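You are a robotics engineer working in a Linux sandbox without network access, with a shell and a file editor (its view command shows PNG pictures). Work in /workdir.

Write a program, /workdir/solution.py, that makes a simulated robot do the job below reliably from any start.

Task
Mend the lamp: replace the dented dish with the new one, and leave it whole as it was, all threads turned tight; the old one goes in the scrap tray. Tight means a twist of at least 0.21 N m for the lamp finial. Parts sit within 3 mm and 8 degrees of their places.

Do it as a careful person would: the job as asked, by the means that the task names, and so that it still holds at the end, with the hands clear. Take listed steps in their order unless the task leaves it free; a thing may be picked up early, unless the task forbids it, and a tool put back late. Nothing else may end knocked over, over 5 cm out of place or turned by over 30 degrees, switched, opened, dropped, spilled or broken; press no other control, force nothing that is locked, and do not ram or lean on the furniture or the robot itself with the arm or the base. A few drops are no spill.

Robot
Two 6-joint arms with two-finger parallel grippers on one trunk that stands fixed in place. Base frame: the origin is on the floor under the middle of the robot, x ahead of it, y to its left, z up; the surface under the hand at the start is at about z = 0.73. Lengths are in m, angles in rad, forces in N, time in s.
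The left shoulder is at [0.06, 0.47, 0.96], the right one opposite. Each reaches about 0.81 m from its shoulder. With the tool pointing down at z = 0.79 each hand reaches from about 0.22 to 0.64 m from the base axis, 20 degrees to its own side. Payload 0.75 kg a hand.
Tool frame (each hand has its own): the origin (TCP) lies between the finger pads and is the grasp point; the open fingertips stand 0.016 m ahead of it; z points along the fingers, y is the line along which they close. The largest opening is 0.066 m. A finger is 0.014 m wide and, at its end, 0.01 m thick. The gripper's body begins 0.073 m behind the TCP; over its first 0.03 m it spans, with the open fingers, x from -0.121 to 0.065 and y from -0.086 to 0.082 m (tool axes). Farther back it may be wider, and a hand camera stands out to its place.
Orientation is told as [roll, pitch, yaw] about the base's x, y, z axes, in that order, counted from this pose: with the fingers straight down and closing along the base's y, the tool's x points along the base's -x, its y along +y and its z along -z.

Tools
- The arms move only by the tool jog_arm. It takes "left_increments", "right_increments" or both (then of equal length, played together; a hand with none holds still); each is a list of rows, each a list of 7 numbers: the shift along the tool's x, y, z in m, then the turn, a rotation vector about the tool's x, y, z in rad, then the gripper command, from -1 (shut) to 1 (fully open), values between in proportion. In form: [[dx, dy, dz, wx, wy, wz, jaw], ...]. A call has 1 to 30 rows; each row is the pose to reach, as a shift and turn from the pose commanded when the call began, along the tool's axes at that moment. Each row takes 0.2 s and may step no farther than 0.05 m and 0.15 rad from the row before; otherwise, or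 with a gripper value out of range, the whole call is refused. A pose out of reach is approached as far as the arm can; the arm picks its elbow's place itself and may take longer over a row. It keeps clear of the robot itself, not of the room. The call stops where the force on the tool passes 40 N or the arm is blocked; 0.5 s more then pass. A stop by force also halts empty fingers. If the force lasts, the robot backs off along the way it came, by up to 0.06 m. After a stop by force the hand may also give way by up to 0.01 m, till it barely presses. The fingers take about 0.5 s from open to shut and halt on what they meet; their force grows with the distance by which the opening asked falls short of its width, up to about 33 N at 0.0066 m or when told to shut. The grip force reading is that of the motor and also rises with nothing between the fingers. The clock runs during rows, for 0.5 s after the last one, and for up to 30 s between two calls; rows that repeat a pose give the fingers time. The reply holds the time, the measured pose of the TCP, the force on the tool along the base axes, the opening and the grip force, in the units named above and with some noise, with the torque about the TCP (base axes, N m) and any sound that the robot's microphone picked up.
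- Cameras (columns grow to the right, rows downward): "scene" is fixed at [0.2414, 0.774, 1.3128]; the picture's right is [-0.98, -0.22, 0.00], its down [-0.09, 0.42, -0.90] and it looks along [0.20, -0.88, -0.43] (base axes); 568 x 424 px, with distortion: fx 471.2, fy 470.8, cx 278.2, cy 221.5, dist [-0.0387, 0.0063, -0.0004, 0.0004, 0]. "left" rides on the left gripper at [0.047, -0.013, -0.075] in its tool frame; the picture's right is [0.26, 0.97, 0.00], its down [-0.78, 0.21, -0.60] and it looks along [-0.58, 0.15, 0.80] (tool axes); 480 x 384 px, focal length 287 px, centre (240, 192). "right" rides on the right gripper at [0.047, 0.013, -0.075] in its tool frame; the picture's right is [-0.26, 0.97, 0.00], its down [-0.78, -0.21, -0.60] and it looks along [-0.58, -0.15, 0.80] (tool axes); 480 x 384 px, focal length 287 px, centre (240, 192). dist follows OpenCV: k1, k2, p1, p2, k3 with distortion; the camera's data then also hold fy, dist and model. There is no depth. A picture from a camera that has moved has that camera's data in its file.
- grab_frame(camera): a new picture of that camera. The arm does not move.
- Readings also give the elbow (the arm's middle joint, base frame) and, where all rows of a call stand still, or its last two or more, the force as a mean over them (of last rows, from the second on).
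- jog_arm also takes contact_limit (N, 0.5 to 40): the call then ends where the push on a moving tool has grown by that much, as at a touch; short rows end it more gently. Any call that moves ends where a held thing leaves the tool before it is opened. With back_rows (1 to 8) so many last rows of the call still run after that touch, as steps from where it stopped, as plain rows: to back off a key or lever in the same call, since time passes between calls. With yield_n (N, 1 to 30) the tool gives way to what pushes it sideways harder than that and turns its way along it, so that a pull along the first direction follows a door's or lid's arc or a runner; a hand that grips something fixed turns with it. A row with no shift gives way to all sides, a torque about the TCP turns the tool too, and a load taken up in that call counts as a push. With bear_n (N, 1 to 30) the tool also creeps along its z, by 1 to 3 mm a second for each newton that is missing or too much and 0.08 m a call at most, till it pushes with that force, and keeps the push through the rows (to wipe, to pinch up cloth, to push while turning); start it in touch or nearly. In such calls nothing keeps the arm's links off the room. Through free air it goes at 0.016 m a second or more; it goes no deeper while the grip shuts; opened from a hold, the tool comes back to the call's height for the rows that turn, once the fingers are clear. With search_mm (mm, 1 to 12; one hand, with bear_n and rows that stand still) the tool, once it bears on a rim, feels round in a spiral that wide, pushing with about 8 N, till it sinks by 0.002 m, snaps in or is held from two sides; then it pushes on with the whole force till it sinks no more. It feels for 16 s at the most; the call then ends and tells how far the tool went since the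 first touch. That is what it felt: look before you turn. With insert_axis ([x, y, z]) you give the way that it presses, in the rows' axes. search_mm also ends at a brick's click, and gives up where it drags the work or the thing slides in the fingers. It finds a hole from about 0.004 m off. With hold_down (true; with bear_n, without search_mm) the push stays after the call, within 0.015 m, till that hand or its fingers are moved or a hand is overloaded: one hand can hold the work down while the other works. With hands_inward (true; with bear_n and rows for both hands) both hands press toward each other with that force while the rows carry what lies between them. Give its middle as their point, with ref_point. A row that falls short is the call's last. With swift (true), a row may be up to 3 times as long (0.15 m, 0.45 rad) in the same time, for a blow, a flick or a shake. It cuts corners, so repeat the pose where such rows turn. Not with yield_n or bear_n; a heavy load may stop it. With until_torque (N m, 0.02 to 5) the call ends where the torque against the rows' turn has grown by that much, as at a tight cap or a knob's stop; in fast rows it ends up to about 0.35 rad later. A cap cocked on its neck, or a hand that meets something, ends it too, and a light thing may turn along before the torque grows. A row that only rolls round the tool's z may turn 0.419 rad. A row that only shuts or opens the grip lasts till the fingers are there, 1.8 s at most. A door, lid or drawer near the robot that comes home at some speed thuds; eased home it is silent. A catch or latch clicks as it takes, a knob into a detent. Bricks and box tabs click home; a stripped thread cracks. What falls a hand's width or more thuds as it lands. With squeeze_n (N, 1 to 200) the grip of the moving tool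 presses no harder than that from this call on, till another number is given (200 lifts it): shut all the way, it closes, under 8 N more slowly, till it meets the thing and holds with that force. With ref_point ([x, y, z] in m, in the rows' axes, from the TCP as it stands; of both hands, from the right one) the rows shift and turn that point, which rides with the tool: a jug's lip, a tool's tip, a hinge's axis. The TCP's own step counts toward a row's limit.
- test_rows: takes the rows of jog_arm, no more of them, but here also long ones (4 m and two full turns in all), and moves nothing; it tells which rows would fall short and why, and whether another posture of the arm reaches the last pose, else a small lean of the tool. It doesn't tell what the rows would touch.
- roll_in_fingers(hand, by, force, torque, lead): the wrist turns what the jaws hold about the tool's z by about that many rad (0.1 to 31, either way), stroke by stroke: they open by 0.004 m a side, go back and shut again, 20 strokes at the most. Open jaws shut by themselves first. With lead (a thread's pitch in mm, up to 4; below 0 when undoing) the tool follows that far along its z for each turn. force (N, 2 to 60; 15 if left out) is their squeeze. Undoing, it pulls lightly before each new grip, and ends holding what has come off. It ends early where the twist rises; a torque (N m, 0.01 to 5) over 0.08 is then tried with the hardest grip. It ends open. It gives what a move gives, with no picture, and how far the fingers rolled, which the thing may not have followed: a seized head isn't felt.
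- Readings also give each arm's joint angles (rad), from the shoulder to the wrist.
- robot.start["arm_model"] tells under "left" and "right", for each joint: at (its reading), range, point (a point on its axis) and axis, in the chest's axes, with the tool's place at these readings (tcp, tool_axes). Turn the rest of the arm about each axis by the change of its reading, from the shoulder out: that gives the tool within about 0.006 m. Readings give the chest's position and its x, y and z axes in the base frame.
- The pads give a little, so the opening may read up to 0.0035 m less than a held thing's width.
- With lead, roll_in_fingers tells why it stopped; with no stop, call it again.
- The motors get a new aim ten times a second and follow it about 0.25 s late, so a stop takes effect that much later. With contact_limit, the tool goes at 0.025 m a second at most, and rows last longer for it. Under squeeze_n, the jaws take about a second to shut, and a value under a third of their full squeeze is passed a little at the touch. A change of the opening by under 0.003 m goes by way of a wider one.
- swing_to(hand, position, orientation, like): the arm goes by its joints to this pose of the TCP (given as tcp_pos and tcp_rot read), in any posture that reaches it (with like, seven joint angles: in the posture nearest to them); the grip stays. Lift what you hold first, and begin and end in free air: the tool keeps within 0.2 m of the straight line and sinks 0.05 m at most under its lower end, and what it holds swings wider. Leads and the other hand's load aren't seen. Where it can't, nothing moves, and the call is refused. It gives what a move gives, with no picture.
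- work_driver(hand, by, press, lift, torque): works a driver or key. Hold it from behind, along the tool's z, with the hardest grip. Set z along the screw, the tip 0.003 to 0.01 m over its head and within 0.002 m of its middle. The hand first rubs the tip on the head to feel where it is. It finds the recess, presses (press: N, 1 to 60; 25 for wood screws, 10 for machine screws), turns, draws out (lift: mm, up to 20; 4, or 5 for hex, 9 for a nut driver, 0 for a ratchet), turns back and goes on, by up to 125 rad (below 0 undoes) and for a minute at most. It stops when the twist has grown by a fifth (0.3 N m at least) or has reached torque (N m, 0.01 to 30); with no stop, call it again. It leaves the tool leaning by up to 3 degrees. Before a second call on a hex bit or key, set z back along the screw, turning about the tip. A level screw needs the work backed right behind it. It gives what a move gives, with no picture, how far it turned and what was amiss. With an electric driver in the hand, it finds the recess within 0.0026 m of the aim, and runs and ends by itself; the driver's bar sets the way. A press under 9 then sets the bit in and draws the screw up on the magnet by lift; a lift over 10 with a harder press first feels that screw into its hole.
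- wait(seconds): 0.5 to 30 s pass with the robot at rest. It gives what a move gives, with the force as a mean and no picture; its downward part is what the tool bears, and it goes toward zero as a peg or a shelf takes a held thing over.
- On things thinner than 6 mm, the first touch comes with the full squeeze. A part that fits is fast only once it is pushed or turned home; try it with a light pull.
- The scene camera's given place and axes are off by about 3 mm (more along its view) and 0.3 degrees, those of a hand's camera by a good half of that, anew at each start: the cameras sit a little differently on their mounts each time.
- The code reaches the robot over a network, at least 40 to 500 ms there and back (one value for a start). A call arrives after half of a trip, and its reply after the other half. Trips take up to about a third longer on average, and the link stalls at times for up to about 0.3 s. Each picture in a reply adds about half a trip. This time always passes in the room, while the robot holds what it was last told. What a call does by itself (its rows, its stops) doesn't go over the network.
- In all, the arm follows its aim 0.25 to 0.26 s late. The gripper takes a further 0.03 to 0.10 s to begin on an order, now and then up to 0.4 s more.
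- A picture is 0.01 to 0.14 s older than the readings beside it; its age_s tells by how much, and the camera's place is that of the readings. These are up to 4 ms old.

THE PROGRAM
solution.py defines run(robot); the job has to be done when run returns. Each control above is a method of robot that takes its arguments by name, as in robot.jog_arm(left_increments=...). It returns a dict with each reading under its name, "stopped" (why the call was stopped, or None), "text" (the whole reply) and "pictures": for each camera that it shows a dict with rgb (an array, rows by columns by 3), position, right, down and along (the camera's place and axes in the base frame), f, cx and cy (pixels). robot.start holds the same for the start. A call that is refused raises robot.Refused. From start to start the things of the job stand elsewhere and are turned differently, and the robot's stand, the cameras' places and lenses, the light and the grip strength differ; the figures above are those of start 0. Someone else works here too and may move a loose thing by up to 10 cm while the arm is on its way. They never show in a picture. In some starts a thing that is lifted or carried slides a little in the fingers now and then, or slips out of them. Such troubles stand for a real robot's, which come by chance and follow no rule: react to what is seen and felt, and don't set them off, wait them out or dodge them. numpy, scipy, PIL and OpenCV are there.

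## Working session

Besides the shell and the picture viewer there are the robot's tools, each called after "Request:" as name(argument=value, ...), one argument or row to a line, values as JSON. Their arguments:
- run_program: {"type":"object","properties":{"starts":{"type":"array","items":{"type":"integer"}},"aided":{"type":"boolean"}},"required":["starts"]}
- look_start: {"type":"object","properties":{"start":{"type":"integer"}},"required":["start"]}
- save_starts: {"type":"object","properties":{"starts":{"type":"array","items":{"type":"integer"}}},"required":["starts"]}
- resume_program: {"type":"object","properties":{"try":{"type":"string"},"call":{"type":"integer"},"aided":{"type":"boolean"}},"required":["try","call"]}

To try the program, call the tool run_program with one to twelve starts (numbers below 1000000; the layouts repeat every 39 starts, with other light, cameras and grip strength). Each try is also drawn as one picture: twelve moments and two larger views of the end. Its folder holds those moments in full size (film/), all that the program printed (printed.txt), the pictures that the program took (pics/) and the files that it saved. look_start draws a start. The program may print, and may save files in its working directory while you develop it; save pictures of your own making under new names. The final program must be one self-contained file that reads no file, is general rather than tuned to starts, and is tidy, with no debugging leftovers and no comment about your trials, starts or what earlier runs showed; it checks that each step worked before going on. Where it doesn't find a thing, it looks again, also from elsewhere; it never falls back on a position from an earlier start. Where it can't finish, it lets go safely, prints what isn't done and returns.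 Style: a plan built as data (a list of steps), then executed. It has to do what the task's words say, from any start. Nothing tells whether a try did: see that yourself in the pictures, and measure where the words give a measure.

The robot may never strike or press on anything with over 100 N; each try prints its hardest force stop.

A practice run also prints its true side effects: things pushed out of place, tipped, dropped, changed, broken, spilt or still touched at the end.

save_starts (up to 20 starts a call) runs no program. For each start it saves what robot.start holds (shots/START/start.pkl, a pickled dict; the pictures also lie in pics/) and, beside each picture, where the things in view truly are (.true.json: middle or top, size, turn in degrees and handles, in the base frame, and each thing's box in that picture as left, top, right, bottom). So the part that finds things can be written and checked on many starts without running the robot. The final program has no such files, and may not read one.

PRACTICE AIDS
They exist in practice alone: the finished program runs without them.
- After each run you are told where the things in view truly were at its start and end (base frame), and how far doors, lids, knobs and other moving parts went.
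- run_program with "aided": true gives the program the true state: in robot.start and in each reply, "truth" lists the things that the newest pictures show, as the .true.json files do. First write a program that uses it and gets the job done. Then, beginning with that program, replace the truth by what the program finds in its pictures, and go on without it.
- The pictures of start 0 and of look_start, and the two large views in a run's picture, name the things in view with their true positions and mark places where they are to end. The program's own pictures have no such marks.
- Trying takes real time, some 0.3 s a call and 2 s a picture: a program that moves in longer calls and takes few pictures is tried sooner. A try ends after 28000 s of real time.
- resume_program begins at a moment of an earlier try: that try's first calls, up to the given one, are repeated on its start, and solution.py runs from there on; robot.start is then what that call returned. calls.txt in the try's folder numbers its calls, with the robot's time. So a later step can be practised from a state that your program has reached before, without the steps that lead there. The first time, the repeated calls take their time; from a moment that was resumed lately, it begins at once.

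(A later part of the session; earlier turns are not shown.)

```bash
cd /workdir/dev/src; cat a_geom.py b_shapes.py c_vision.py
```

```text
"""Mend the temple lamp: swap its dented dish for the new one and tighten the finial again.

The hand cameras find each thing by fitting its outline to the picture. The same fit shows how
far the hand leans from what the motors read, so every grip is aimed relative to the thing itself.
Lengths are in m and angles in rad, except in the shape tables (mm, degrees).
"""
from collections import namedtuple
from functools import partial
from itertools import islice

import cv2
import numpy as np
from scipy.spatial.transform import Rotation

MM = 0.001
UP = np.array([0.0, 0.0, 1.0])
TURN = 2 * np.pi


class Trouble(Exception):
    """A step did not work."""


class Dropped(Trouble):
    """The part is no longer in the fingers."""


# ---------------------------------------------------------------- geometry

def rot(vector):
    return Rotation.from_rotvec(vector).as_matrix()


def rotvec(matrix):
    return Rotation.from_matrix(matrix).as_rotvec()


def norm(v):
    return np.linalg.norm(v, axis=-1)


def unit(v):
    return v / np.maximum(norm(v), 1e-12)[..., None]


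def bearing(v):
    return np.arctan2(v[..., 1], v[..., 0])


def wrap(angle, period=TURN):
    return (angle + period / 2) % period - period / 2


def turn_onto(a, b):
    """The shortest rotation that takes direction a to direction b."""
    axis = np.cross(a, b)
    return rot(unit(axis) * np.arctan2(norm(axis), a @ b))


class Pose:
    """A place p and axes R (columns). Called on points, it maps them to the outer frame."""

    def __init__(self, p=(0, 0, 0), R=np.eye(3)):
        self.p, self.R = np.array(p, float), np.array(R, float)

    def __call__(self, points):
        return np.asarray(points) @ self.R.T + self.p

    def __matmul__(self, other):
        return Pose(self(other.p), self.R @ other.R)

    def __add__(self, shift):
        return Pose(self.p + shift, self.R)

    @property
    def inv(self):
        return Pose(-self.R.T @ self.p, self.R.T)

    @property
    def z(self):
        return self.R[:, 2]

    @property
    def yaw(self):
        return bearing((turn_onto(self.z, UP) @ self.R)[:, 0])

    def turned(self, R, about):
        return Pose(about + R @ (self.p - about), R @ self.R)

    def toward(self, other, share):
        return Pose(self.p + share * (other.p - self.p), rot(share * rotvec(other.R @ self.R.T)) @ self.R)


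def upright(p, yaw=0.0):
    return Pose(p, rot(yaw * UP))


# ---------------------------------------------------------------- shapes of the things
# edges(eye, step) gives points on the lines that an eye sees, their directions, and the outward
# normal where a line is part of the silhouette. hides(points, rays) tells which points lie behind
# the shape, from samples along their lines of sight. cloud holds points on its surface.

class Lathe:
    """A turned body, from its outline (radius, height), bottom first."""

    def __init__(self, outline, bore=0.0):
        self.outline = np.reshape(outline, (-1, 2)) * MM
        self.bore = bore * MM
        (_, bottom), (_, top) = self.outline[[0, -1]]
        heights = np.r_[self.outline[:, 1], np.arange(bottom, top, 0.012)]
        radii = np.interp(heights, *self.outline.T[::-1])
        self.cloud = np.array([[r * np.cos(a), r * np.sin(a), z]
                               for r, z in zip(radii, heights) for a in np.arange(16) * TURN / 16])

    def edges(self, eye, step):
        line = np.vstack([[self.bore, self.outline[0, 1]], self.outline, [self.bore, self.outline[-1, 1]]])
        sides = np.diff(line, axis=0)
        normals = unit(sides[:, ::-1] * [1, -1])
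        away = norm(eye[:2]) + 1e-9
        rows = [np.zeros((0, 9))]
        for start, side, n in zip(line, sides, normals):
            lever = n[0] * start[0] - n[1] * (eye[2] - start[1])
            if abs(lever) < abs(n[0]) * away:
                count = max(1, round(norm(side) / step))
                grazing = np.arccos(lever / (n[0] * away))
                rows += [[*(start + side * (k + 0.5) / count), angle, *unit(side), 0, *n, 1]
                         for k in range(count) for angle in (-grazing, grazing)]
        corners = list(zip(line[1:-1], normals[:-1], normals[1:]))
        if self.bore:
            inward = np.array([-1, 0])
            corners += [(line[0], inward, normals[0]), (line[-1], normals[-1], inward)]
        for (r, z), below, above in corners:
            if below[0] * above[1] > below[1] * above[0]:
                angles = np.linspace(-np.pi, np.pi, max(8, int(TURN * r / step)), endpoint=False)
                one, two = (n[0] * (away * np.cos(angles) - r) + n[1] * (eye[2] - z) > 0 for n in (below, above))
                ring = np.tile([r, z, 0, 0, 0, 1, *unit(below + above), 0], (len(angles), 1))
                ring[:, 2], ring[:, 8] = angles, (one != two) & (r > self.bore)
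                rows.append(ring[(one != two) | (one & two & (below @ above < 0.6))])
        r, z, angle, along_r, along_z, around, normal_r, normal_z, outer = np.vstack(rows).T[..., None]
        out = np.hstack([np.cos(angle + bearing(eye)), np.sin(angle + bearing(eye)), 0 * angle])
        return (out * r + UP * z, out * along_r + UP * along_z + np.cross(UP, out) * around,
                (out * normal_r + UP * normal_z) * outer)

    def hides(self, points, rays):
        radius = np.interp(rays[..., 2], *self.outline.T[::-1], left=0, right=0)
        return (np.hypot(rays[..., 0], rays[..., 1]) < radius - 0.4 * MM).any(1)


class Bowl:
    """The five-spouted bowl of a dish, from its rim (angle from a spout, radius), its height,
    and its dents (angle, depth, half width)."""

    def __init__(self, rim, height, dents=()):
        self.table = np.reshape(rim, (-1, 2)) * [np.pi / 180, MM]
        self.dents = np.reshape(dents, (-1, 3)) * [np.pi / 180, MM, np.pi / 180]
        self.height = height * MM
        self.cloud = self.rim(np.arange(30) * TURN / 30)

    def rim(self, angle):
        middle, depth, width = self.dents.T
        dent = np.exp(-0.5 * (wrap(angle[:, None] - middle) / width) ** 2) @ depth
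        r = np.interp(np.abs(wrap(angle, SPOUTS)), *self.table.T) - dent
        return np.stack([r * np.cos(angle), r * np.sin(angle), self.height - 0.47 * dent], -1)

    def edges(self, eye, step):
        angle = np.linspace(0, TURN, int(0.25 / step), endpoint=False)
        outer, along = self.rim(angle), unit(self.rim(angle + 0.02) - self.rim(angle - 0.02))
        inner = outer * [0.928, 0.928, 1.02]
        return np.r_[outer, inner], np.r_[along, along], np.r_[np.cross(along, UP), 0 * along]

    def hides(self, points, rays):
        def depth(q):
            share = norm(q[..., :2]) / np.interp(np.abs(wrap(bearing(q), SPOUTS)), *self.table.T)
            floor = self.height * np.maximum((share - 0.45) / 0.55, 0.16)
            return np.minimum(q[..., 2] - floor, self.height - q[..., 2])

        held_in = (depth(points) > -MM) & (points[:, 2] > 7 * MM) & (rays[:, -1, 2] > points[:, 2] + 0.04)
        return (depth(rays) > 0.3 * MM).any(1) & ~held_in


class Tray:
    """A square tray, from its half widths at the bottom and the rim, and its height."""

    def __init__(self, bottom, rim, height):
        self.rings = ((bottom * MM, 0.0), (rim * MM, height * MM))
        self.cloud = self.edges(UP, 0.015)[0]

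    def edges(self, eye, step):
        rows = []
        for out in np.array([[1, 0, 0], [0, 1, 0], [-1, 0, 0], [0, -1, 0]]):
            along, facing = np.cross(UP, out), eye @ out > self.rings[1][0] + 0.1 * eye[2]
            for half, z in self.rings[0 if facing else 1:]:
                rows += [(out * half + along * s + UP * z, along, out * (not (facing and z)))
                         for s in np.arange(0.012 - half, half - 0.012, step)]
        return np.transpose(rows, (1, 0, 2))

    def hides(self, points, rays):
        return np.zeros(len(points), bool)


class Fingers:
    """The straight edges of the two open fingers, in the tool frame."""

    OUTLINE = np.array([[25, 27.8, -55], [9, 0.5, 15.5], [-0.4, -0.2, 14], [-27.3, 7.5, -55]]) * MM
    hides = Tray.hides

    @classmethod
    def corners(cls, width):
        return [(cls.OUTLINE + [0, width / 2, 0]) * [1, side, 1] for side in (-1, 1)]

    def edges(self, eye, step):
        rows = [(a + (b - a) * share, unit(b - a), np.zeros(3))
                for finger in self.corners(OPEN) for a, b in zip(finger, finger[1:])
                for share in np.linspace(0, 1, int(norm(b - a) / step) + 3)[1:-1]]
        return np.transpose(rows, (1, 0, 2))


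OPEN = 0.066          # largest opening of the fingers
SPOUTS = TURN / 5     # angle between two spouts of a dish
BOARD = 0.745         # rough height of the work board
ROD_TIP = 0.203       # above the bottom of the foot
PITCH = 0.001         # of the finial's thread

HUB = Lathe([21.3, 0, 21, 3.5, 11.3, 3.6, 11.2, 14, 12.1, 15, 12.3, 34, 13.1, 35.5, 13.7, 40], 3.5)
RIM = [0, 59, 2.5, 58.2, 5, 56.2, 8, 53.1, 12, 49.5, 18, 47.7, 36, 47.6]
SHAPES = {
    'foot': [Lathe([58, 0, 59, 3.6, 56, 7.4, 50.3, 13.8, 43.7, 20, 35, 26, 22, 31, 15, 34, 12, 37, 15.5, 40, 14, 44]),
             Lathe([3, 44, 3, ROD_TIP / MM])],
    'long stem': [Lathe([14, 0, 15.5, 1.6, 15.6, 4.8, 13.5, 6.5, 9.5, 8, 13.2, 11.8, 14.5, 16, 14.5, 20.6, 13, 24.6,
                         9.5, 29, 13, 33.4, 14.5, 37.4, 14.5, 42, 13.2, 46.2, 9.5, 50, 13.5, 51.5, 15.6, 53.2,
                         15.5, 56.4, 14, 58], 3.5)],
    'dented dish': [HUB, Bowl(RIM, 21.8, [178.5, 5.5, 10.4, 252, 4.6, 8.3, 323.6, 7.9, 13.8])],
    'new dish': [HUB, Bowl(RIM, 21.8)],
    'short stem': [Lathe([14.4, 0, 15.7, 1.4, 15.7, 5.2, 13.5, 6.5, 9.5, 8, 12.5, 10, 13.6, 13, 12.3, 16, 9.4, 18,
                          12.3, 20, 13.6, 23, 12.5, 26, 9.5, 28, 13.5, 29.5, 15.7, 30.8, 15.7, 34.6, 14.4, 36], 3.5)],
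    'collar': [Lathe([14.4, 0, 17.7, 2.3, 20.1, 4.8, 21.5, 8.5, 21.6, 18], 3.5)],
    'finial': [Lathe([14.7, 0, 14.6, 14.2, 7.6, 16.3, 11.3, 19.3, 13, 23, 12.8, 26.9, 10.6, 30.9, 5.5, 34, 8, 35.8,
                      4, 38.1, 4.5, 41.1, 3.1, 47, 0.4, 52])],
    'tray': [Tray(73, 75, 24)],
}

# seat: height of the part's bottom in the lamp. The pads, 'ahead' of the TCP, take it at the
# height 'grip', where it is 'width' wide; they come to it with the given opening.
Part = namedtuple('Part', 'seat height grip ahead width opening')
PARTS = {
    'foot': Part(0.0, 0.044, 0, 0, 0, 0),
    'long stem': Part(0.044, 0.058, 0, 0, 0, 0),
    'dented dish': Part(0.102, 0.040, 0.037, 0.0, 0.0265, 0.052),
    'new dish': Part(0.102, 0.040, 0.037, 0.0, 0.0265, 0.052),
    'short stem': Part(0.142, 0.036, 0.032, -0.006, 0.0296, OPEN),
    'collar': Part(0.178, 0.018, 0.014, 0.007, 0.0425, OPEN),
    'finial': Part(0.196, 0.052, 0.010, 0.010, 0.0283, OPEN),
}


def model_of(name):
    """A model is a list of (shape, height of its bottom)."""
    return [(shape, 0.0) for shape in SHAPES[name]]


def cloud_of(model):
    points = np.vstack([shape.cloud + level * UP for shape, level in model])
    return points[np.unique(np.round(points / 0.012), axis=0, return_index=True)[1]]


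# ---------------------------------------------------------------- finding a shape in a picture

# score: the share of its visible edge points that a fit found; count: how many are visible;
# on_red: the share of its silhouette that stands out from the board; merit: for ranking fits.
Fit = namedtuple('Fit', 'pose score count on_red merit', defaults=(0.0, 0, 0.0, 0.0))


def best_of(fits):
    return max(fits, key=lambda fit: fit.merit)


def sample(image, uv, mode=cv2.INTER_LINEAR):
    grid = np.clip(uv, -9, 9999).astype(np.float32).reshape(len(uv), -1, 2)
    return cv2.remap(image, grid, None, mode).reshape(uv.shape[:-1] + image.shape[2:])


def doubled(normals):
    """Directions as (cos, sin) of twice their angle, so that opposite ones are alike."""
    return np.stack([normals[:, 0] ** 2 - normals[:, 1] ** 2, 2 * normals[:, 0] * normals[:, 1]], 1)


def uncertainty(pose, pivot, shift, lean=0.002, spin=0.002, aim=0.0):
    """Covariance of a pose's (shift, turn): its own, and that of the camera's aim about the pivot."""
    own = np.diag(np.r_[np.broadcast_to(shift, 3), lean, lean, spin] ** 2)
    lever = np.r_[np.cross(np.eye(3), pose.p - pivot).T, np.eye(3)]
    return own + lever @ lever.T * aim ** 2


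class Picture:
    """A hand camera's picture, as maps of its edges and of the board's red."""

    def __init__(self, shot, tool, mount):
        self.rgb, self.tool, self.camera = shot['rgb'], tool, tool @ mount
        self.f, self.centre = shot['f'], np.array([shot['cx'], shot['cy']]) - 0.5
        smooth = cv2.GaussianBlur(self.rgb.astype(np.float32), (0, 0), 0.8)
        gx, gy = (cv2.Sobel(smooth, -1, *order) / 8 for order in ((1, 0), (0, 1)))
        xx, yy, xy = (gx * gx).sum(2), (gy * gy).sum(2), (gx * gy).sum(2)
        self.tensor = np.dstack([xx - yy, 2 * xy, xx + yy])
        self.field = self.tensor[..., :2] / (self.tensor[..., 2:] + 60)
        self.red = np.clip((np.log(smooth + 8) @ np.float32([1, -2, 1]) - 0.15) / 0.35, 0, 1)
        self.free = np.zeros(xx.shape, np.uint8)
        self.free[3:-3, 3:-3] = 1

    def project(self, points):
        local = (points - self.camera.p) @ self.camera.R
        return local[..., :2] / np.maximum(local[..., 2:], 0.005) * self.f + self.centre

    def shows(self, uv):
        return sample(self.free, uv, cv2.INTER_NEAREST) > 0

    def cover(self, uv):
        """Leaves the region around these picture points out of all later fits."""
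        hull = cv2.convexHull(np.round(uv).astype(np.int32))
        cv2.fillPoly(self.free, [hull], 0)
        cv2.polylines(self.free, [hull], True, 0, 7)

    def cover_fingers(self, width):
        for corners in Fingers.corners(width):
            a, b, c, d = self.project(self.tool(corners))
            self.cover(np.array([b + 900 * unit(a - b), b, c, c + 900 * unit(d - c)]))

    def cover_thing(self, model, pose):
        points = pose(np.vstack([shape.cloud + level * UP for shape, level in model]))
        if ((points - self.camera.p) @ self.camera.z).min() > 0.01:
            self.cover(self.project(points))

    def outline(self, model, pose, spacing=3.0):
        """The model's visible edges in its own frame: rows of point, direction, normal, shape number."""
        eye = pose.inv(self.camera.p)
        rows = []
        for number, (shape, level) in enumerate(model):
            step = spacing * norm(eye - (level + 0.02) * UP) / self.f
            points, along, outward = shape.edges(eye - level * UP, step)
            rows.append(np.c_[points + level * UP, along, outward, np.full(len(points), number)])
        edges = np.vstack(rows)
        rays = edges[:, None, :3] + unit(eye - edges[:, None, :3]) * np.linspace(0.04, 0.42, 45)[:, None] ** 2
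        for shape, level in model:
            seen = ~shape.hides(edges[:, :3] - level * UP, rays - level * UP)
            edges, rays = edges[seen], rays[seen]
        return edges

    def lines(self, edges, pose):
        """The edge points in space, in the picture, and their outward normals in the picture."""
        points = pose(edges[:, :3])
        uv = self.project(points)
        along, outward = (self.project(points + 1e-4 * edges[:, k:k + 3] @ pose.R.T) - uv for k in (3, 6))
        normals = unit(along)[:, ::-1] * [1, -1]
        return points, uv, normals * np.where((outward * normals).sum(1) < 0, -1, 1)[:, None]

    def match(self, edges, pose, reach):
        """For each edge point: how a step of the pose moves it, how far along its normal the picture has
        that edge, how surely, how much redder it is outside, and whether the point is in view."""
        points, uv, normals = self.lines(edges, pose)
        offsets = np.arange(-reach - 1, reach + 1.1, 0.5)
        across = uv[:, None] + offsets[:, None] * normals[:, None]
        tensor = sample(self.tensor, across)
        strength = np.sqrt(np.maximum(2 * (tensor[..., :2] * doubled(normals)[:, None]).sum(2) - tensor[..., 2], 0))
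        outside, inside = (sample(self.red, across + side * normals[:, None]) for side in (2.5, -2.5))
        redder = (outside - inside) * edges[:, 6:9].any(1)[:, None]
        merit = ((1 + 0.8 * redder) * strength / (strength + 12) * np.exp(-0.5 * (offsets / reach) ** 2))[:, 1:-1]
        merit *= (strength[:, 1:-1] >= strength[:, :-2]) & (strength[:, 1:-1] > strength[:, 2:])
        each, best = np.arange(len(uv)), merit.argmax(1) + 1
        before, peak, after = (strength[each, best + k] for k in (-1, 0, 1))
        offset = offsets[best] + np.clip((before - after) / np.minimum(before - 2 * peak + after, -1e-6), -1, 1) / 4
        sure = (merit.max(1) > 0) * peak ** 2 / (peak ** 2 + 40) * np.minimum(1 + 0.8 * redder[each, best], 1)
        slope = np.c_[normals * self.f, -(normals * (uv - self.centre)).sum(1)] @ self.camera.R.T
        slope /= np.maximum((points - self.camera.p) @ self.camera.z, 0.005)[:, None]
        return np.c_[slope, np.cross(points - pose.p, slope)], offset, sure, redder[each, best], self.shows(uv)

    def refine(self, model, pose, prior, spread, rounds=((8, 6), (4, 3, 2), (2, 2))):
        """Robust Gauss-Newton fit of the pose; spread is its covariance around the prior."""
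        stiffness = np.linalg.inv(spread)
        for reaches in rounds:
            edges = self.outline(model, pose)
            if len(edges) < 8:
                return Fit(pose)
            for reach in reaches:
                jacobian, offset, sure, redder, shown = self.match(edges, pose, reach)
                drift = np.r_[pose.p - prior.p, rotvec(pose.R @ prior.R.T)]
                step = np.zeros(6)
                for _ in range(4):
                    weight = 0.25 * shown * sure / ((reach / 3) ** 2 + (offset - jacobian @ step) ** 2)
                    step = np.linalg.solve(jacobian.T * weight @ jacobian + stiffness,
                                           jacobian.T @ (weight * offset) - stiffness @ drift)
                pose = Pose(pose.p + step[:3], rot(step[3:]) @ pose.R)
        good = shown * sure * np.exp(-0.5 * ((offset - jacobian @ step) / 0.9) ** 2)
        count, silhouette = int(shown.sum()), (shown & edges[:, 6:9].any(1)).sum()
        return Fit(pose, good.sum() / max(count, 1), count, good @ redder / max(silhouette, 1),
                   good @ (1 + 0.8 * redder) - 0.25 * count)

    def search(self, model, priors, spread, tries=4000, keep=4):
        """Tries many poses around the priors on blurred edge maps, then refines the best few."""
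        fields = [cv2.GaussianBlur(self.field * self.free[..., None], (0, 0), blur) for blur in (5, 3.5, 2.5)]
        random, root = np.random.default_rng(0), np.linalg.cholesky(spread)
        hopefuls = []
        for prior in priors:
            edges = self.outline(model, prior, 6.0)
            if len(edges) < 8:
                continue
            edges = edges[::len(edges) // 160 + 1]
            points, _, normals = self.lines(edges, prior)
            best = np.zeros((1, 6))
            for field, count, width in zip(fields, (tries, tries // 3, tries // 4), (1, 0.25, 0.1)):
                steps = best[np.arange(count) % len(best)] + width * random.normal(size=(count, 6)) @ root.T
                steps = np.r_[best, steps]
                uv = self.project((points - prior.p) @ rot(-steps[:, 3:]) + prior.p + steps[:, None, :3])
                score = (sample(field, uv) * doubled(normals)).sum(2).mean(1)
                order = np.argsort(-score)[:40]
                best = steps[order]
            tried = []
            for k in order:
                if all(norm(uv[k] - uv[other]).mean() > 6 for other in tried):
                    tried.append(k)
                    hopefuls.append((score[k], Pose(prior.p + steps[k, :3], rot(steps[k, 3:]) @ prior.R), prior))
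        hopefuls.sort(key=lambda h: -h[0])
        fits = [self.refine(model, pose, prior, spread) for _, pose, prior in hopefuls[:keep]]
        return best_of(fits + [self.refine(model, priors[0], priors[0], spread, ((4, 3), (2, 2)))])
```

```bash
cd /workdir/dev/src; cat d_arm.py e_job.py
```

```text
# ---------------------------------------------------------------- moving an arm
# Joints: heading, rise of the upper arm, bend of the elbow, forearm roll, wrist pitch, hand roll.

LOWEST = np.array([-2.2, 0.19, 0.1, -2.2, 0.28, -2.95])
HIGHEST = np.array([2.2, 2.6, 2.6, 2.2, 2.12, 2.95])
FINGERS_DOWN = np.diag([-1.0, 1.0, -1.0])


def euler(axes, angles):
    return Rotation.from_euler(axes, angles).as_matrix()


def camera_pose(shot):
    return Pose(shot['position'], rot(rotvec(np.transpose([shot['right'], shot['down'], shot['along']]))))


class Arm:
    """One arm. Its poses are those of the true hand, as far as its camera has shown them."""

    def __init__(self, robot, side):
        self.robot, self.side = robot, side
        model = robot.start['arm_model'][side]
        shoulder, elbow, wrist = np.array(model['point'])[[1, 3, 5]]
        self.shoulder = shoulder + robot.start['chest position']
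        self.upper, self.fore, self.hand = norm(elbow - shoulder), norm(wrist - elbow), norm(model['tcp'] - wrist)
        self.true_turn = np.eye(3)      # from the hand's axes as read to its true axes
        self.turns = {}                 # the same, as last seen at each thing
        self.ways = np.zeros(6)         # at which end of its play each joint stands
        self.jaw = 1.0
        self.load = self.load_pose = None
        self.note(robot.start)
        self.given_mount = self.mount = self.as_read.inv @ camera_pose(robot.start['pictures'][side])

    def note(self, reply):
        self.reply = reply
        self.as_read = Pose(self.read('tcp_pos'), euler('xyz', self.read('tcp_rot')) @ FINGERS_DOWN)

    def read(self, name):
        return np.array(self.reply[f'{self.side}_{name}'])

    @property
    def tool(self):
        return Pose(self.as_read.p, self.true_turn @ self.as_read.R)

    @property
    def lean(self):
        return np.arccos(min(-self.tool.z[2], 1))

    @property
    def q(self):
        return self.solve(self.tool)[0]

    def recall(self, thing):
        """The hand's error changes with the posture, so a return to a thing goes by what was seen there."""
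        self.true_turn = self.turns.get(thing, self.true_turn)

    def heading_to(self, point):
        return bearing(point - self.shoulder)

    def solve(self, pose):
        """The joints for a pose, and how far the arm could still stretch there."""
        R = self.true_turn.T @ pose.R
        wrist = pose.p - self.hand * R[:, 2] - self.shoulder
        a, b, c = self.upper, self.fore, norm(wrist)
        bend = np.arccos(np.clip((c * c - a * a - b * b) / (2 * a * b), -1, 1))
        rise = np.arctan2(wrist[2], norm(wrist[:2])) + np.arctan2(b * np.sin(bend), a + b * np.cos(bend))
        M = euler('ZY', [bearing(wrist), np.pi / 2 - rise + bend]).T @ R
        q = [bearing(wrist), rise, bend, bearing(M[:, 2]), np.arccos(np.clip(M[2, 2], -1, 1)), bearing(M[2] * [-1, 1, 0])]
        return np.array(q), a + b - c

    def reaches(self, pose, spare=0.005):
        q, stretch = self.solve(pose)
        return stretch >= spare and (q > LOWEST).all() and (q < HIGHEST).all()

    def links(self, q):
        """Elbow, wrist, TCP and hand axes (as read) for rows of joints."""
        heading, rise, bend = np.atleast_2d(q).T[:3]
        upper = euler('ZY', np.c_[heading, np.pi / 2 - rise])
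        fore = euler('ZY', np.c_[heading, np.pi / 2 - rise + bend])
        R = fore @ euler('ZYZ', np.atleast_2d(q)[:, 3:])
        elbow = self.shoulder + self.upper * upper[..., 2]
        wrist = elbow + self.fore * fore[..., 2]
        return elbow, wrist, wrist + self.hand * R[..., 2], R

    def within_reach(self, pose):
        """The pose, with the fingers tipped outward as far as it takes to reach it."""
        sideways = rot(self.heading_to(pose.p) * UP)[:, 1]
        for tip in np.arange(0, 1.0, 0.03):
            tipped = pose.turned(rot(-tip * sideways), pose.p)
            if self.solve(tipped)[1] >= 0.008:
                break
        return tipped

    def boxes(self):
        """Boxes in the tool frame (lowest and highest corner) that hold the hand and its load."""
        half = self.read('width') / 2
        boxes = [[[-0.014, -half - 0.016, -0.02], [0.014, half + 0.016, 0.016]],
                 [[-0.03, -half - 0.03, -0.073], [0.03, half + 0.03, -0.02]],
                 [[-0.121, -0.088, -0.14], [0.067, 0.088, -0.073]],
                 [[-0.05, -0.05, -0.24], [0.05, 0.05, -0.14]]]
        return np.array(boxes)

    def body(self):
        """Points on this arm, for the other one to keep away from."""
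        elbow, wrist, _, _ = self.links(self.q)
        corners = [np.where([k & 1, k & 2, k & 4], high, low) for low, high in self.boxes() for k in range(8)]
        return np.vstack([np.linspace(self.shoulder, elbow[0], 7), np.linspace(elbow[0], wrist[0], 7), self.tool(corners)])

    def gaps(self, q, obstacles):
        """For rows of joints, the least distance to the obstacles (rows of point and radius)."""
        elbow, wrist, tcp, R = self.links(q)
        R = self.true_turn @ R
        points, radius = obstacles[:, :3], obstacles[:, 3]
        local = (points - tcp[:, None]) @ R
        gaps = [norm(np.maximum(np.maximum(low - local, local - high), 0)) for low, high in self.boxes()]
        axis, offset = unit(wrist - elbow)[:, None], points - elbow[:, None]
        gaps.append(norm(offset - axis * np.clip((offset * axis).sum(2), 0, self.fore)[..., None]) - 0.04)
        if self.load:
            local = self.load_pose.inv(local)
            girth = max(norm(shape.cloud[:, :2]).max() for shape in SHAPES[self.load])
            half = PARTS[self.load].height / 2
            gaps.append(np.hypot(np.maximum(norm(local[..., :2]) - girth, 0),
                                 np.maximum(np.abs(local[..., 2] - half) - half, 0)))
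        body = np.array([[x, y, -0.073] for x in (-0.121, 0.067) for y in (-0.088, 0.088)])
        lowest = (tcp[:, 2:] + R[:, 2] @ body.T).min(1)
        return np.minimum((np.min(gaps, 0) - radius).min(1), lowest - BOARD)

    def jog(self, rows, **options):
        rows = [[*map(float, row), self.jaw] for row in rows]
        self.note(self.robot.jog_arm(**{self.side + '_increments': rows}, **options))
        stopped = self.reply['stopped']
        if stopped and 'left the tool' in stopped:
            raise Dropped(f'the {self.load} slipped out of the fingers')
        return stopped

    def aim_for(self, q):
        """A joint trails its aim by its play. The shoulder's play and sag grow with the arm's lever."""
        lever = self.upper * np.cos(q[1]) + self.fore * np.cos(q[1] - q[2])
        play, sag = np.array([[2, 1.5 + 22 * lever, 5.5, 4, 4, 3], [0, 40 * lever, 0, 0, 0, 0]]) / 1000
        return q + self.ways * play + sag

    def follow(self, path, pace=1.0, relax=False, **options):
        """Goes through rows of joints, aiming beyond each by the joints' play. Returns why it stopped.
        With relax, the aim comes back to the middle of the play at the end, so that nothing creeps on."""
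        fine = [self.q]
        for q in path:
            _, _, tcp, R = self.links(np.linspace(fine[-1], q, 9))
            shift = norm(np.diff(tcp, axis=0)).max() / 0.03
            turn = norm(rotvec(R[1:] @ R[:-1].transpose(0, 2, 1))).max() / 0.095
            fine += list(np.linspace(fine[-1], q, int(8 * max(shift, turn) / pace) + 2)[1:])
        for first in range(1, len(fine), 26):
            last = self.q
            aims = [self.aim_for(last)]
            for q in fine[first:first + 26]:
                self.ways = np.where(np.abs(q - last) > 0.0008, np.sign(q - last), self.ways)
                aims.append(self.aim_for(q))
                last = q
            if relax and last is fine[-1]:
                self.ways = np.zeros(6)
                aims += [aims[-1]] * 2 + [self.aim_for(last)] * 2
            _, _, tcp, R = self.links(aims)
            stopped = self.jog(np.c_[(tcp[1:] - tcp[0]) @ R[0], rotvec(R[0].T @ R[1:])], **options)
            if stopped and not options:
                raise Trouble(f'the {self.side} arm was stopped: {stopped}')
            if stopped:
                return stopped
        return None

    def move(self, goal, pace=0.6, relax=True):
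        """Moves the TCP on a straight line."""
        start = self.tool
        count = int(norm(goal.p - start.p) / (0.025 * pace)) + 1
        path = [self.solve(self.within_reach(start.toward(goal, (k + 1) / count)))[0] for k in range(count)]
        if np.abs(np.diff([self.q, *path], axis=0)).max() > 2:
            raise Trouble(f'the {self.side} wrist cannot turn that way')
        self.follow(path, pace, relax)

    def settle(self, goal, within=(0.001, 0.001, 0.0015)):
        """Moves there, and again until the hand has arrived within these limits along its axes."""
        for attempt in range(8):
            miss = goal.inv @ self.tool
            if norm(miss.p / within) < 1 + 0.1 * attempt and norm(rotvec(miss.R)) < 0.015:
                break
            self.move(goal)

    def travel(self, goal, obstacles):
        """Goes to a pose by the shortest way that keeps clear of the obstacles."""
        ends = self.q, self.solve(goal)[0]
        if not self.reaches(goal, 0.002):
            raise Trouble(f'the {self.side} hand cannot reach {goal.p.round(3)}')

        def raised(pose, height, pull):
            inward = -rot(self.heading_to(pose.p) * UP)[:, 0]
            via = self.within_reach(pose + max(height - pose.p[2], 0) * UP + pull * inward)
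            return np.clip(self.solve(via)[0], LOWEST, HIGHEST)

        def cost(route):
            legs = list(zip(route, route[1:]))
            path = np.vstack([np.linspace(a, b, int(np.abs(b - a)[:5].max() / 0.03 + abs(b - a)[5] / 0.15) + 2)
                              for a, b in legs])
            gaps = self.gaps(path, obstacles)
            _, _, tcp, _ = self.links(path)
            steps = norm(np.diff(tcp, axis=0)) + 0.03 * np.abs(np.diff(path[:, 5]))
            blocked = gaps.min() < min(0.012, gaps[0] - 0.003, gaps[-1] - 0.003)
            return 100 * blocked + steps @ (1 + (np.maximum(0.05 - gaps[1:], 0) / 0.01) ** 2), gaps.min()

        least, gap = cost(ends)
        route = ends
        if gap < 0.04:
            for height in (0.0, 0.9, 0.97, 1.04, 1.1):
                for pull in (0.0, 0.08, 0.18):
                    one, two = raised(self.tool, height, pull), raised(goal, height, pull)
                    for vias in ([one], [two], [one, two]):
                        price = cost([ends[0], *vias, ends[1]])[0]
                        if price < least:
                            least, route = price, [ends[0], *vias, ends[1]]
        if least >= 100:
            raise Trouble(f'the {self.side} hand has no free way to {goal.p.round(3)}')
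        self.follow(route[1:], relax=True)

    def strain(self, poses, obstacles, spare=0.005):
        """For each pose, how cramped and contorted the arm is there; infinite where it will not do."""
        solved = [self.solve(pose) for pose in poses]
        q, stretch = (np.array(column) for column in zip(*solved))
        possible = (stretch > spare) & (q > LOWEST).all(1) & (q < HIGHEST).all(1)
        gaps = np.zeros(len(q))
        if possible.any():
            gaps[possible] = self.gaps(q[possible], obstacles)
        costs = 60 * np.maximum(0.045 - gaps, 0) + 15 * np.maximum(0.03 - stretch, 0) + 2 * np.maximum(0.55 - q[:, 4], 0)
        costs += 0.3 * np.abs(q[:, 3]) + 0.1 * np.abs(q[:, 5]) + 2 * (np.abs(q[:, 5]) > 2.7)
        return np.where(gaps > 0.012, costs, np.inf)

    def roll(self, by, step=0.38, **options):
        """Turns the hand about its own z. Returns why it stopped."""
        count = int(abs(by) / step) + 1
        self.ways[5] = np.sign(by)
        return self.jog([[0, 0, 0, 0, 0, by * (k + 1) / count] for k in range(count)], **options)

    def nudge(self, by, axis, **options):
        """A small turn about an upright axis, with no allowance for play, which would drag a held thing."""
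        shift = (rot(by * UP) - np.eye(3)) @ (self.tool.p - axis)
        self.jog([np.r_[shift @ self.as_read.R, by * self.tool.R[2]]], **options)

    def open(self, width=OPEN):
        """Opens the fingers, after taking off any downward push that would make the hand sink."""
        push = self.read('wrist_force')[2] - 4
        if push > 0 and self.jaw == -1:
            self.jog([np.r_[min(push, 15) * MM * self.as_read.R[2], 0, 0, 0]])
            self.ways = np.zeros(6)
        self.jaw = 2 * width / OPEN - 1
        self.jog([np.zeros(6)])

    def shut(self, force):
        self.jaw = -1.0
        self.jog([np.zeros(6)], squeeze_n=force)

    def holds(self, part):
        return abs(self.read('width') - PARTS[part].width) < 0.004

    def pressing(self, force):
        """The options for a move in which the hand bears straight down with this force."""
        return dict(bear_n=force, insert_axis=(-self.as_read.R[2]).tolist())

    def press_down(self, force, depth, **options):
        """Lowers the hand by about this depth, or until it bears on something."""
        self.jog(np.zeros((int(depth / 0.004) + 1, 6)), **self.pressing(force), **options)

    def twist(self):
        """The torque with which the hand turns about its own z."""
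        return -self.read('wrist_torque') @ self.tool.z

    def picture(self, covered=True):
        shot = self.robot.grab_frame(camera=self.side)['pictures'][self.side]
        self.as_read = camera_pose(shot) @ self.given_mount.inv
        picture = Picture(shot, self.tool, self.mount)
        if covered:
            self.cover_hand(picture)
        return picture

    def cover_hand(self, picture):
        picture.cover_fingers(self.read('width'))
        if self.load:
            picture.cover_thing(model_of(self.load), self.tool @ self.load_pose)

# ---------------------------------------------------------------- what is where

CELL = 0.005
GRID = np.stack(np.meshgrid(np.arange(0.1, 0.85, CELL), np.arange(-0.7, 0.6, CELL), [0.0], indexing='ij'), -1)[:, :, 0]
# Hand poses for an overview (x, y to the arm's own side, z, outward lean), and for waiting.
OVERVIEWS = [(0.25, 0.17, 1.17, -0.12), (0.35, 0.17, 1.17, 0.12), (0.3, 0.34, 1.15, 0.0), (0.43, 0.14, 1.1, 0.2)]
REST = (0.27, 0.42, 1.12, 0.0)
# Radius and height of the patch that a standing thing makes on the red board.
PATCH = {'lamp': (0.057, 0.005), 'tray': (0.08, 0.02), 'new dish': (0.052, 0.022), 'dented dish': (0.052, 0.022),
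         'short stem': (0.018, 0.02), 'collar': (0.021, 0.015), 'finial': (0.017, 0.02)}
# What a fit needs in a search of the whole board: score, on_red and merit.
CONVINCING = {'lamp': (0.45, 0.0, 30), 'tray': (0.62, 0.45, 25), 'new dish': (0.45, 0.2, 25), 'dented dish': (0.4, 0.0, 25),
              'short stem': (0.55, 0.4, 15), 'collar': (0.55, 0.4, 15), 'finial': (0.55, 0.4, 15)}
SURE = 0.45           # the score that a fit needs near a known place
HEADINGS = np.arange(30) * TURN / 30
THREAD = 6.2 * TURN   # of the finial, from tight to free


def hand_pose(p, heading, lean):
    """Fingers down, leaning toward the heading, and closing across it."""
    return Pose(p, euler('ZY', [heading, np.pi - lean]))


def cheapest(choices, costs, what):
    if not np.isfinite(np.min(costs, initial=np.inf)):
        raise Trouble(f'there is no way to {what}')
    return choices[int(np.argmin(costs))]


def disc(radius):
    size = 2 * round(radius / CELL) + 1
    return cv2.getStructuringElement(cv2.MORPH_ELLIPSE, (size, size)).astype(np.float32)


class Bench:
    """The two arms, and what their cameras have shown."""

    def __init__(self, robot):
        self.left, self.right = self.arms = Arm(robot, 'left'), Arm(robot, 'right')
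        self.stack = ['foot', 'long stem', 'dented dish', 'short stem', 'collar', 'finial']
        self.at = {}                                  # the lamp, the tray and the loose parts
        self.board = np.zeros(GRID.shape[:2], np.uint8)
        self.taken = np.zeros_like(self.board)        # where something unknown lies on the board
        self.yaws = {}                                # how each part was turned on the lamp
        self.undone = 0.0                             # how far the finial is unscrewed

    def other(self, arm):
        return self.right if arm is self.left else self.left

    def model(self, name):
        if name != 'lamp':
            return model_of(name)
        return [(shape, self.level(part)) for part in self.stack for shape in SHAPES[part]]

    def level(self, part):
        return PARTS[part].seat + (part == 'finial') * np.clip(self.undone, 0, THREAD) / TURN * PITCH

    def seat(self, part):
        return self.at['lamp'] + self.level(part) * UP

    def home(self, part):
        """The thing that a part belongs to just now, and the part's own pose."""
        return ('lamp', self.seat(part)) if part in self.stack else (part, self.at[part])

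    def solids(self, ignore=None):
        """Rows of point and radius on all that stands on the board, the card behind it and the robot's deck."""
        across = np.arange(-0.6, 0.6, 0.04)
        clouds = [[[0.165, y, z] for y in across for z in (0.77, 0.82)]]
        clouds += [pose(cloud_of(self.model(name))) for name, pose in self.at.items() if name != ignore]
        if self.board.any():
            far_edge = GRID[self.board > 0][:, 0].max()
            clouds.append([[far_edge + 0.01 + 0.5 * z, y, BOARD + z] for y in across for z in np.arange(0, 0.3, 0.04)])
        return np.pad(np.vstack(clouds), ((0, 0), (0, 1)))

    def travel(self, arm, goal):
        other = np.pad(self.other(arm).body(), ((0, 0), (0, 1)), constant_values=0.045)
        arm.travel(goal, np.r_[self.solids(), other])

    def fit(self, picture, name, guess, shift, aim, any_yaw=False):
        """Fits a standing thing near the guess."""
        model = self.model(name)
        kinds = [type(shape) for shape, _ in model]
        period = SPOUTS if Bowl in kinds else TURN / 4 if Tray in kinds else 0.0
        yaws = np.arange(6) * period / 6 if any_yaw and period else [0.0]
        spread = uncertainty(guess, picture.tool.p, shift, spin=0.08 if period else 0.002, aim=aim)
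        priors = [upright(guess.p, guess.yaw + yaw) for yaw in yaws]
        fits = [picture.search(model, priors, spread, 4000 if len(priors) == 1 else 1500)]
        if fits[0].score > 0.3 and any(shape in SHAPES['dented dish'][1:] for shape, _ in model):
            for k in range(1, 5):
                pose = fits[0].pose @ upright([0, 0, 0], k * SPOUTS)
                fits.append(picture.refine(model, pose, upright(guess.p, pose.yaw), spread, ((4, 3, 2), (2, 2))))
        return best_of(fits)

    def level_hand(self, arm, picture, fit):
        """A thing stands upright, so what lean it seems to have is the hand's. Returns its true pose."""
        level = turn_onto(fit.pose.z, UP)
        arm.true_turn = level @ arm.true_turn
        picture.tool, picture.camera = (pose.turned(level, picture.tool.p) for pose in (picture.tool, picture.camera))
        return fit.pose.turned(level, picture.tool.p)

    def accept(self, arm, picture, name, fit):
        self.at[name] = self.level_hand(arm, picture, fit)
        arm.turns[name] = arm.true_turn

    def look(self, arm, name, picture=None, near=False):
        """Looks for a thing at its known place, and notes exactly where it is."""
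        picture, fits = picture or arm.picture(), []
        for shift, aim, any_yaw in [(0.003, 0.012, False)] * near + [(0.012, 0.035, False), (0.02, 0.035, True)]:
            fits.append(self.fit(picture, name, self.at[name], [shift, shift, min(shift, 0.006)], aim, any_yaw))
            if fits[-1].score > SURE and fits[-1].count >= 40:
                break
        else:
            fits = [fit for fit in fits if fit.score > 0.36 and fit.merit > 40]
        if fits:
            self.accept(arm, picture, name, best_of(fits))
        return bool(fits)

    def top_view(self, picture, height):
        """The picture laid on a level plane: where it shows red, and where it shows anything."""
        uv = picture.project(GRID + height * UP)
        return sample(picture.red, uv), picture.shows(uv).astype(np.float32)

    def board_view(self, picture):
        """Where the picture shows the bare board, and where it shows something that is not a known thing."""
        for name, pose in self.at.items():
            picture.cover_thing(self.model(name), pose)
        red, seen = self.top_view(picture, BOARD)
        return [cv2.morphologyEx(np.uint8(kind * seen), cv2.MORPH_OPEN, np.uint8(disc(size)))
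                for kind, size in ((red > 0.6, 0.01), (red < 0.25, 0.005))]

    def spot(self, picture, name):
        """Searches a whole picture for a thing that stands on the board. Returns its fit, or None."""
        radius, height = PATCH[name]
        red, seen = self.top_view(picture, BOARD + height)

        def share(image, inner, outer):
            total = [cv2.filter2D(x, -1, disc(outer)) - (inner > 0) * cv2.filter2D(x, -1, disc(inner))
                     for x in (image * seen, seen)]
            return total[0] / (total[1] + 0.1 * disc(outer).sum())

        likely = share(1 - red, 0, 0.85 * radius) * share(red, 1.15 * radius, 1.15 * radius + 0.02)
        for other, pose in self.at.items():
            if other not in (name, 'tray') and name != 'tray':
                likely[norm((GRID - pose.p)[..., :2]) < PATCH[other][0]] = 0
        fits = []
        for _ in range(3):
            place = GRID.reshape(-1, 3)[likely.argmax()]
            if likely.max() < 0.2:
                break
            likely[norm(GRID - place) < radius] = 0
            fit = self.fit(picture, name, upright(place + BOARD * UP), [0.008, 0.008, 0.006], 0.035, any_yaw=True)
            if all(np.greater((fit.score, fit.on_red, fit.merit), CONVINCING[name])):
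                fits.append(fit)
        return best_of(fits) if fits else None

    def overlook(self, arm, name):
        """A pose from which the hand's camera has the whole of a low thing in view."""
        aim = arm.mount(0.27 * unit(np.array([0, -0.28, 1])))
        hands = [hand_pose([0, 0, 0], heading, lean) for lean in (0.0, 0.2, 0.4) for heading in HEADINGS]
        poses = [hand + (self.at[name].p - hand(aim)) for hand in hands]
        costs = arm.strain(poses, self.solids()) + 3 * (1 + np.array([hand.z[2] for hand in hands]))
        return cheapest(poses, costs, f'look at the {name}')

    def go_to(self, arm, view):
        x, y, z, lean = view
        goal = arm.within_reach(hand_pose([x, np.sign(arm.shoulder[1]) * y, z], 0.0, lean))
        if norm(goal.p - arm.tool.p) > 0.02:
            self.travel(arm, goal)

    def call(self, arm):
        """Makes room for this arm."""
        self.go_to(self.other(arm), REST)
        return arm

    def nearest(self, place):
        """The arm nearer to a place; the right one in doubt, as it has more room for parts."""
        left, right = (norm(place - arm.shoulder) for arm in self.arms)
        return self.left if left < right - 0.025 else self.right

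    def sight(self, arm, name):
        """Searches a new picture for a thing, and notes where it is."""
        picture = arm.picture()
        fit = self.spot(picture, name)
        if fit:
            self.accept(arm, picture, name, fit)
        return bool(fit)

    def find(self, arm, name):
        """Searches for a thing that is not where it was, from one viewpoint after another."""
        if self.sight(arm, name):
            return
        for seeker in (arm, self.other(arm)):
            for view in OVERVIEWS:
                self.go_to(seeker, view)
                if self.sight(seeker, name):
                    self.call(arm)
                    return
            self.go_to(seeker, REST)
        raise Trouble(f'the {name} is nowhere to be seen')

    def calibrate(self, arm, picture):
        """Finds the camera's true place on the hand from the fingers in its picture."""
        fit = picture.search([(Fingers(), 0.0)], [picture.tool], np.eye(6) * 0.002 ** 2)
        if fit.score > SURE:
            arm.mount = fit.pose.inv @ picture.camera
            picture.camera = picture.tool @ arm.mount

    def survey(self):
        """Finds the lamp, the new dish, the tray and the free parts of the board."""
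        merits = {'lamp': 0, 'tray': 0, 'new dish': 0}
        for arm in self.arms:
            arm.move(arm.tool + max(1.1 - arm.tool.p[2], 0.005) * UP)
        for arm in sorted(self.arms, key=lambda arm: abs(arm.tool.p[1])):
            if abs(arm.tool.p[1]) < 0.17:
                self.go_to(arm, OVERVIEWS[0])
        pictures = []
        for view in OVERVIEWS:
            if len(pictures) >= 4 and all(merits.values()):
                break
            for arm in self.arms:
                self.go_to(arm, view)
                picture = arm.picture(covered=False)
                pictures.append(picture)
                self.calibrate(arm, picture)
                picture.cover_fingers(OPEN)
                for name in merits:
                    fit = self.spot(picture, name)
                    if fit and fit.merit > merits[name]:
                        merits[name] = fit.merit
                        self.accept(arm, picture, name, fit)
                    elif fit:
                        self.level_hand(arm, picture, fit)
        if not all(merits.values()):
            raise Trouble('not found: ' + ', '.join(name for name in merits if not merits[name]))
        bare, other = np.max([self.board_view(picture) for picture in pictures], axis=0)
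        _, patches, sizes, _ = cv2.connectedComponentsWithStats(bare)
        bare *= sizes[patches, cv2.CC_STAT_AREA] * CELL ** 2 > 0.01
        cv2.fillConvexPoly(self.board, cv2.convexHull(cv2.findNonZero(bare)), 1)
        self.taken = other * (1 - bare)
```

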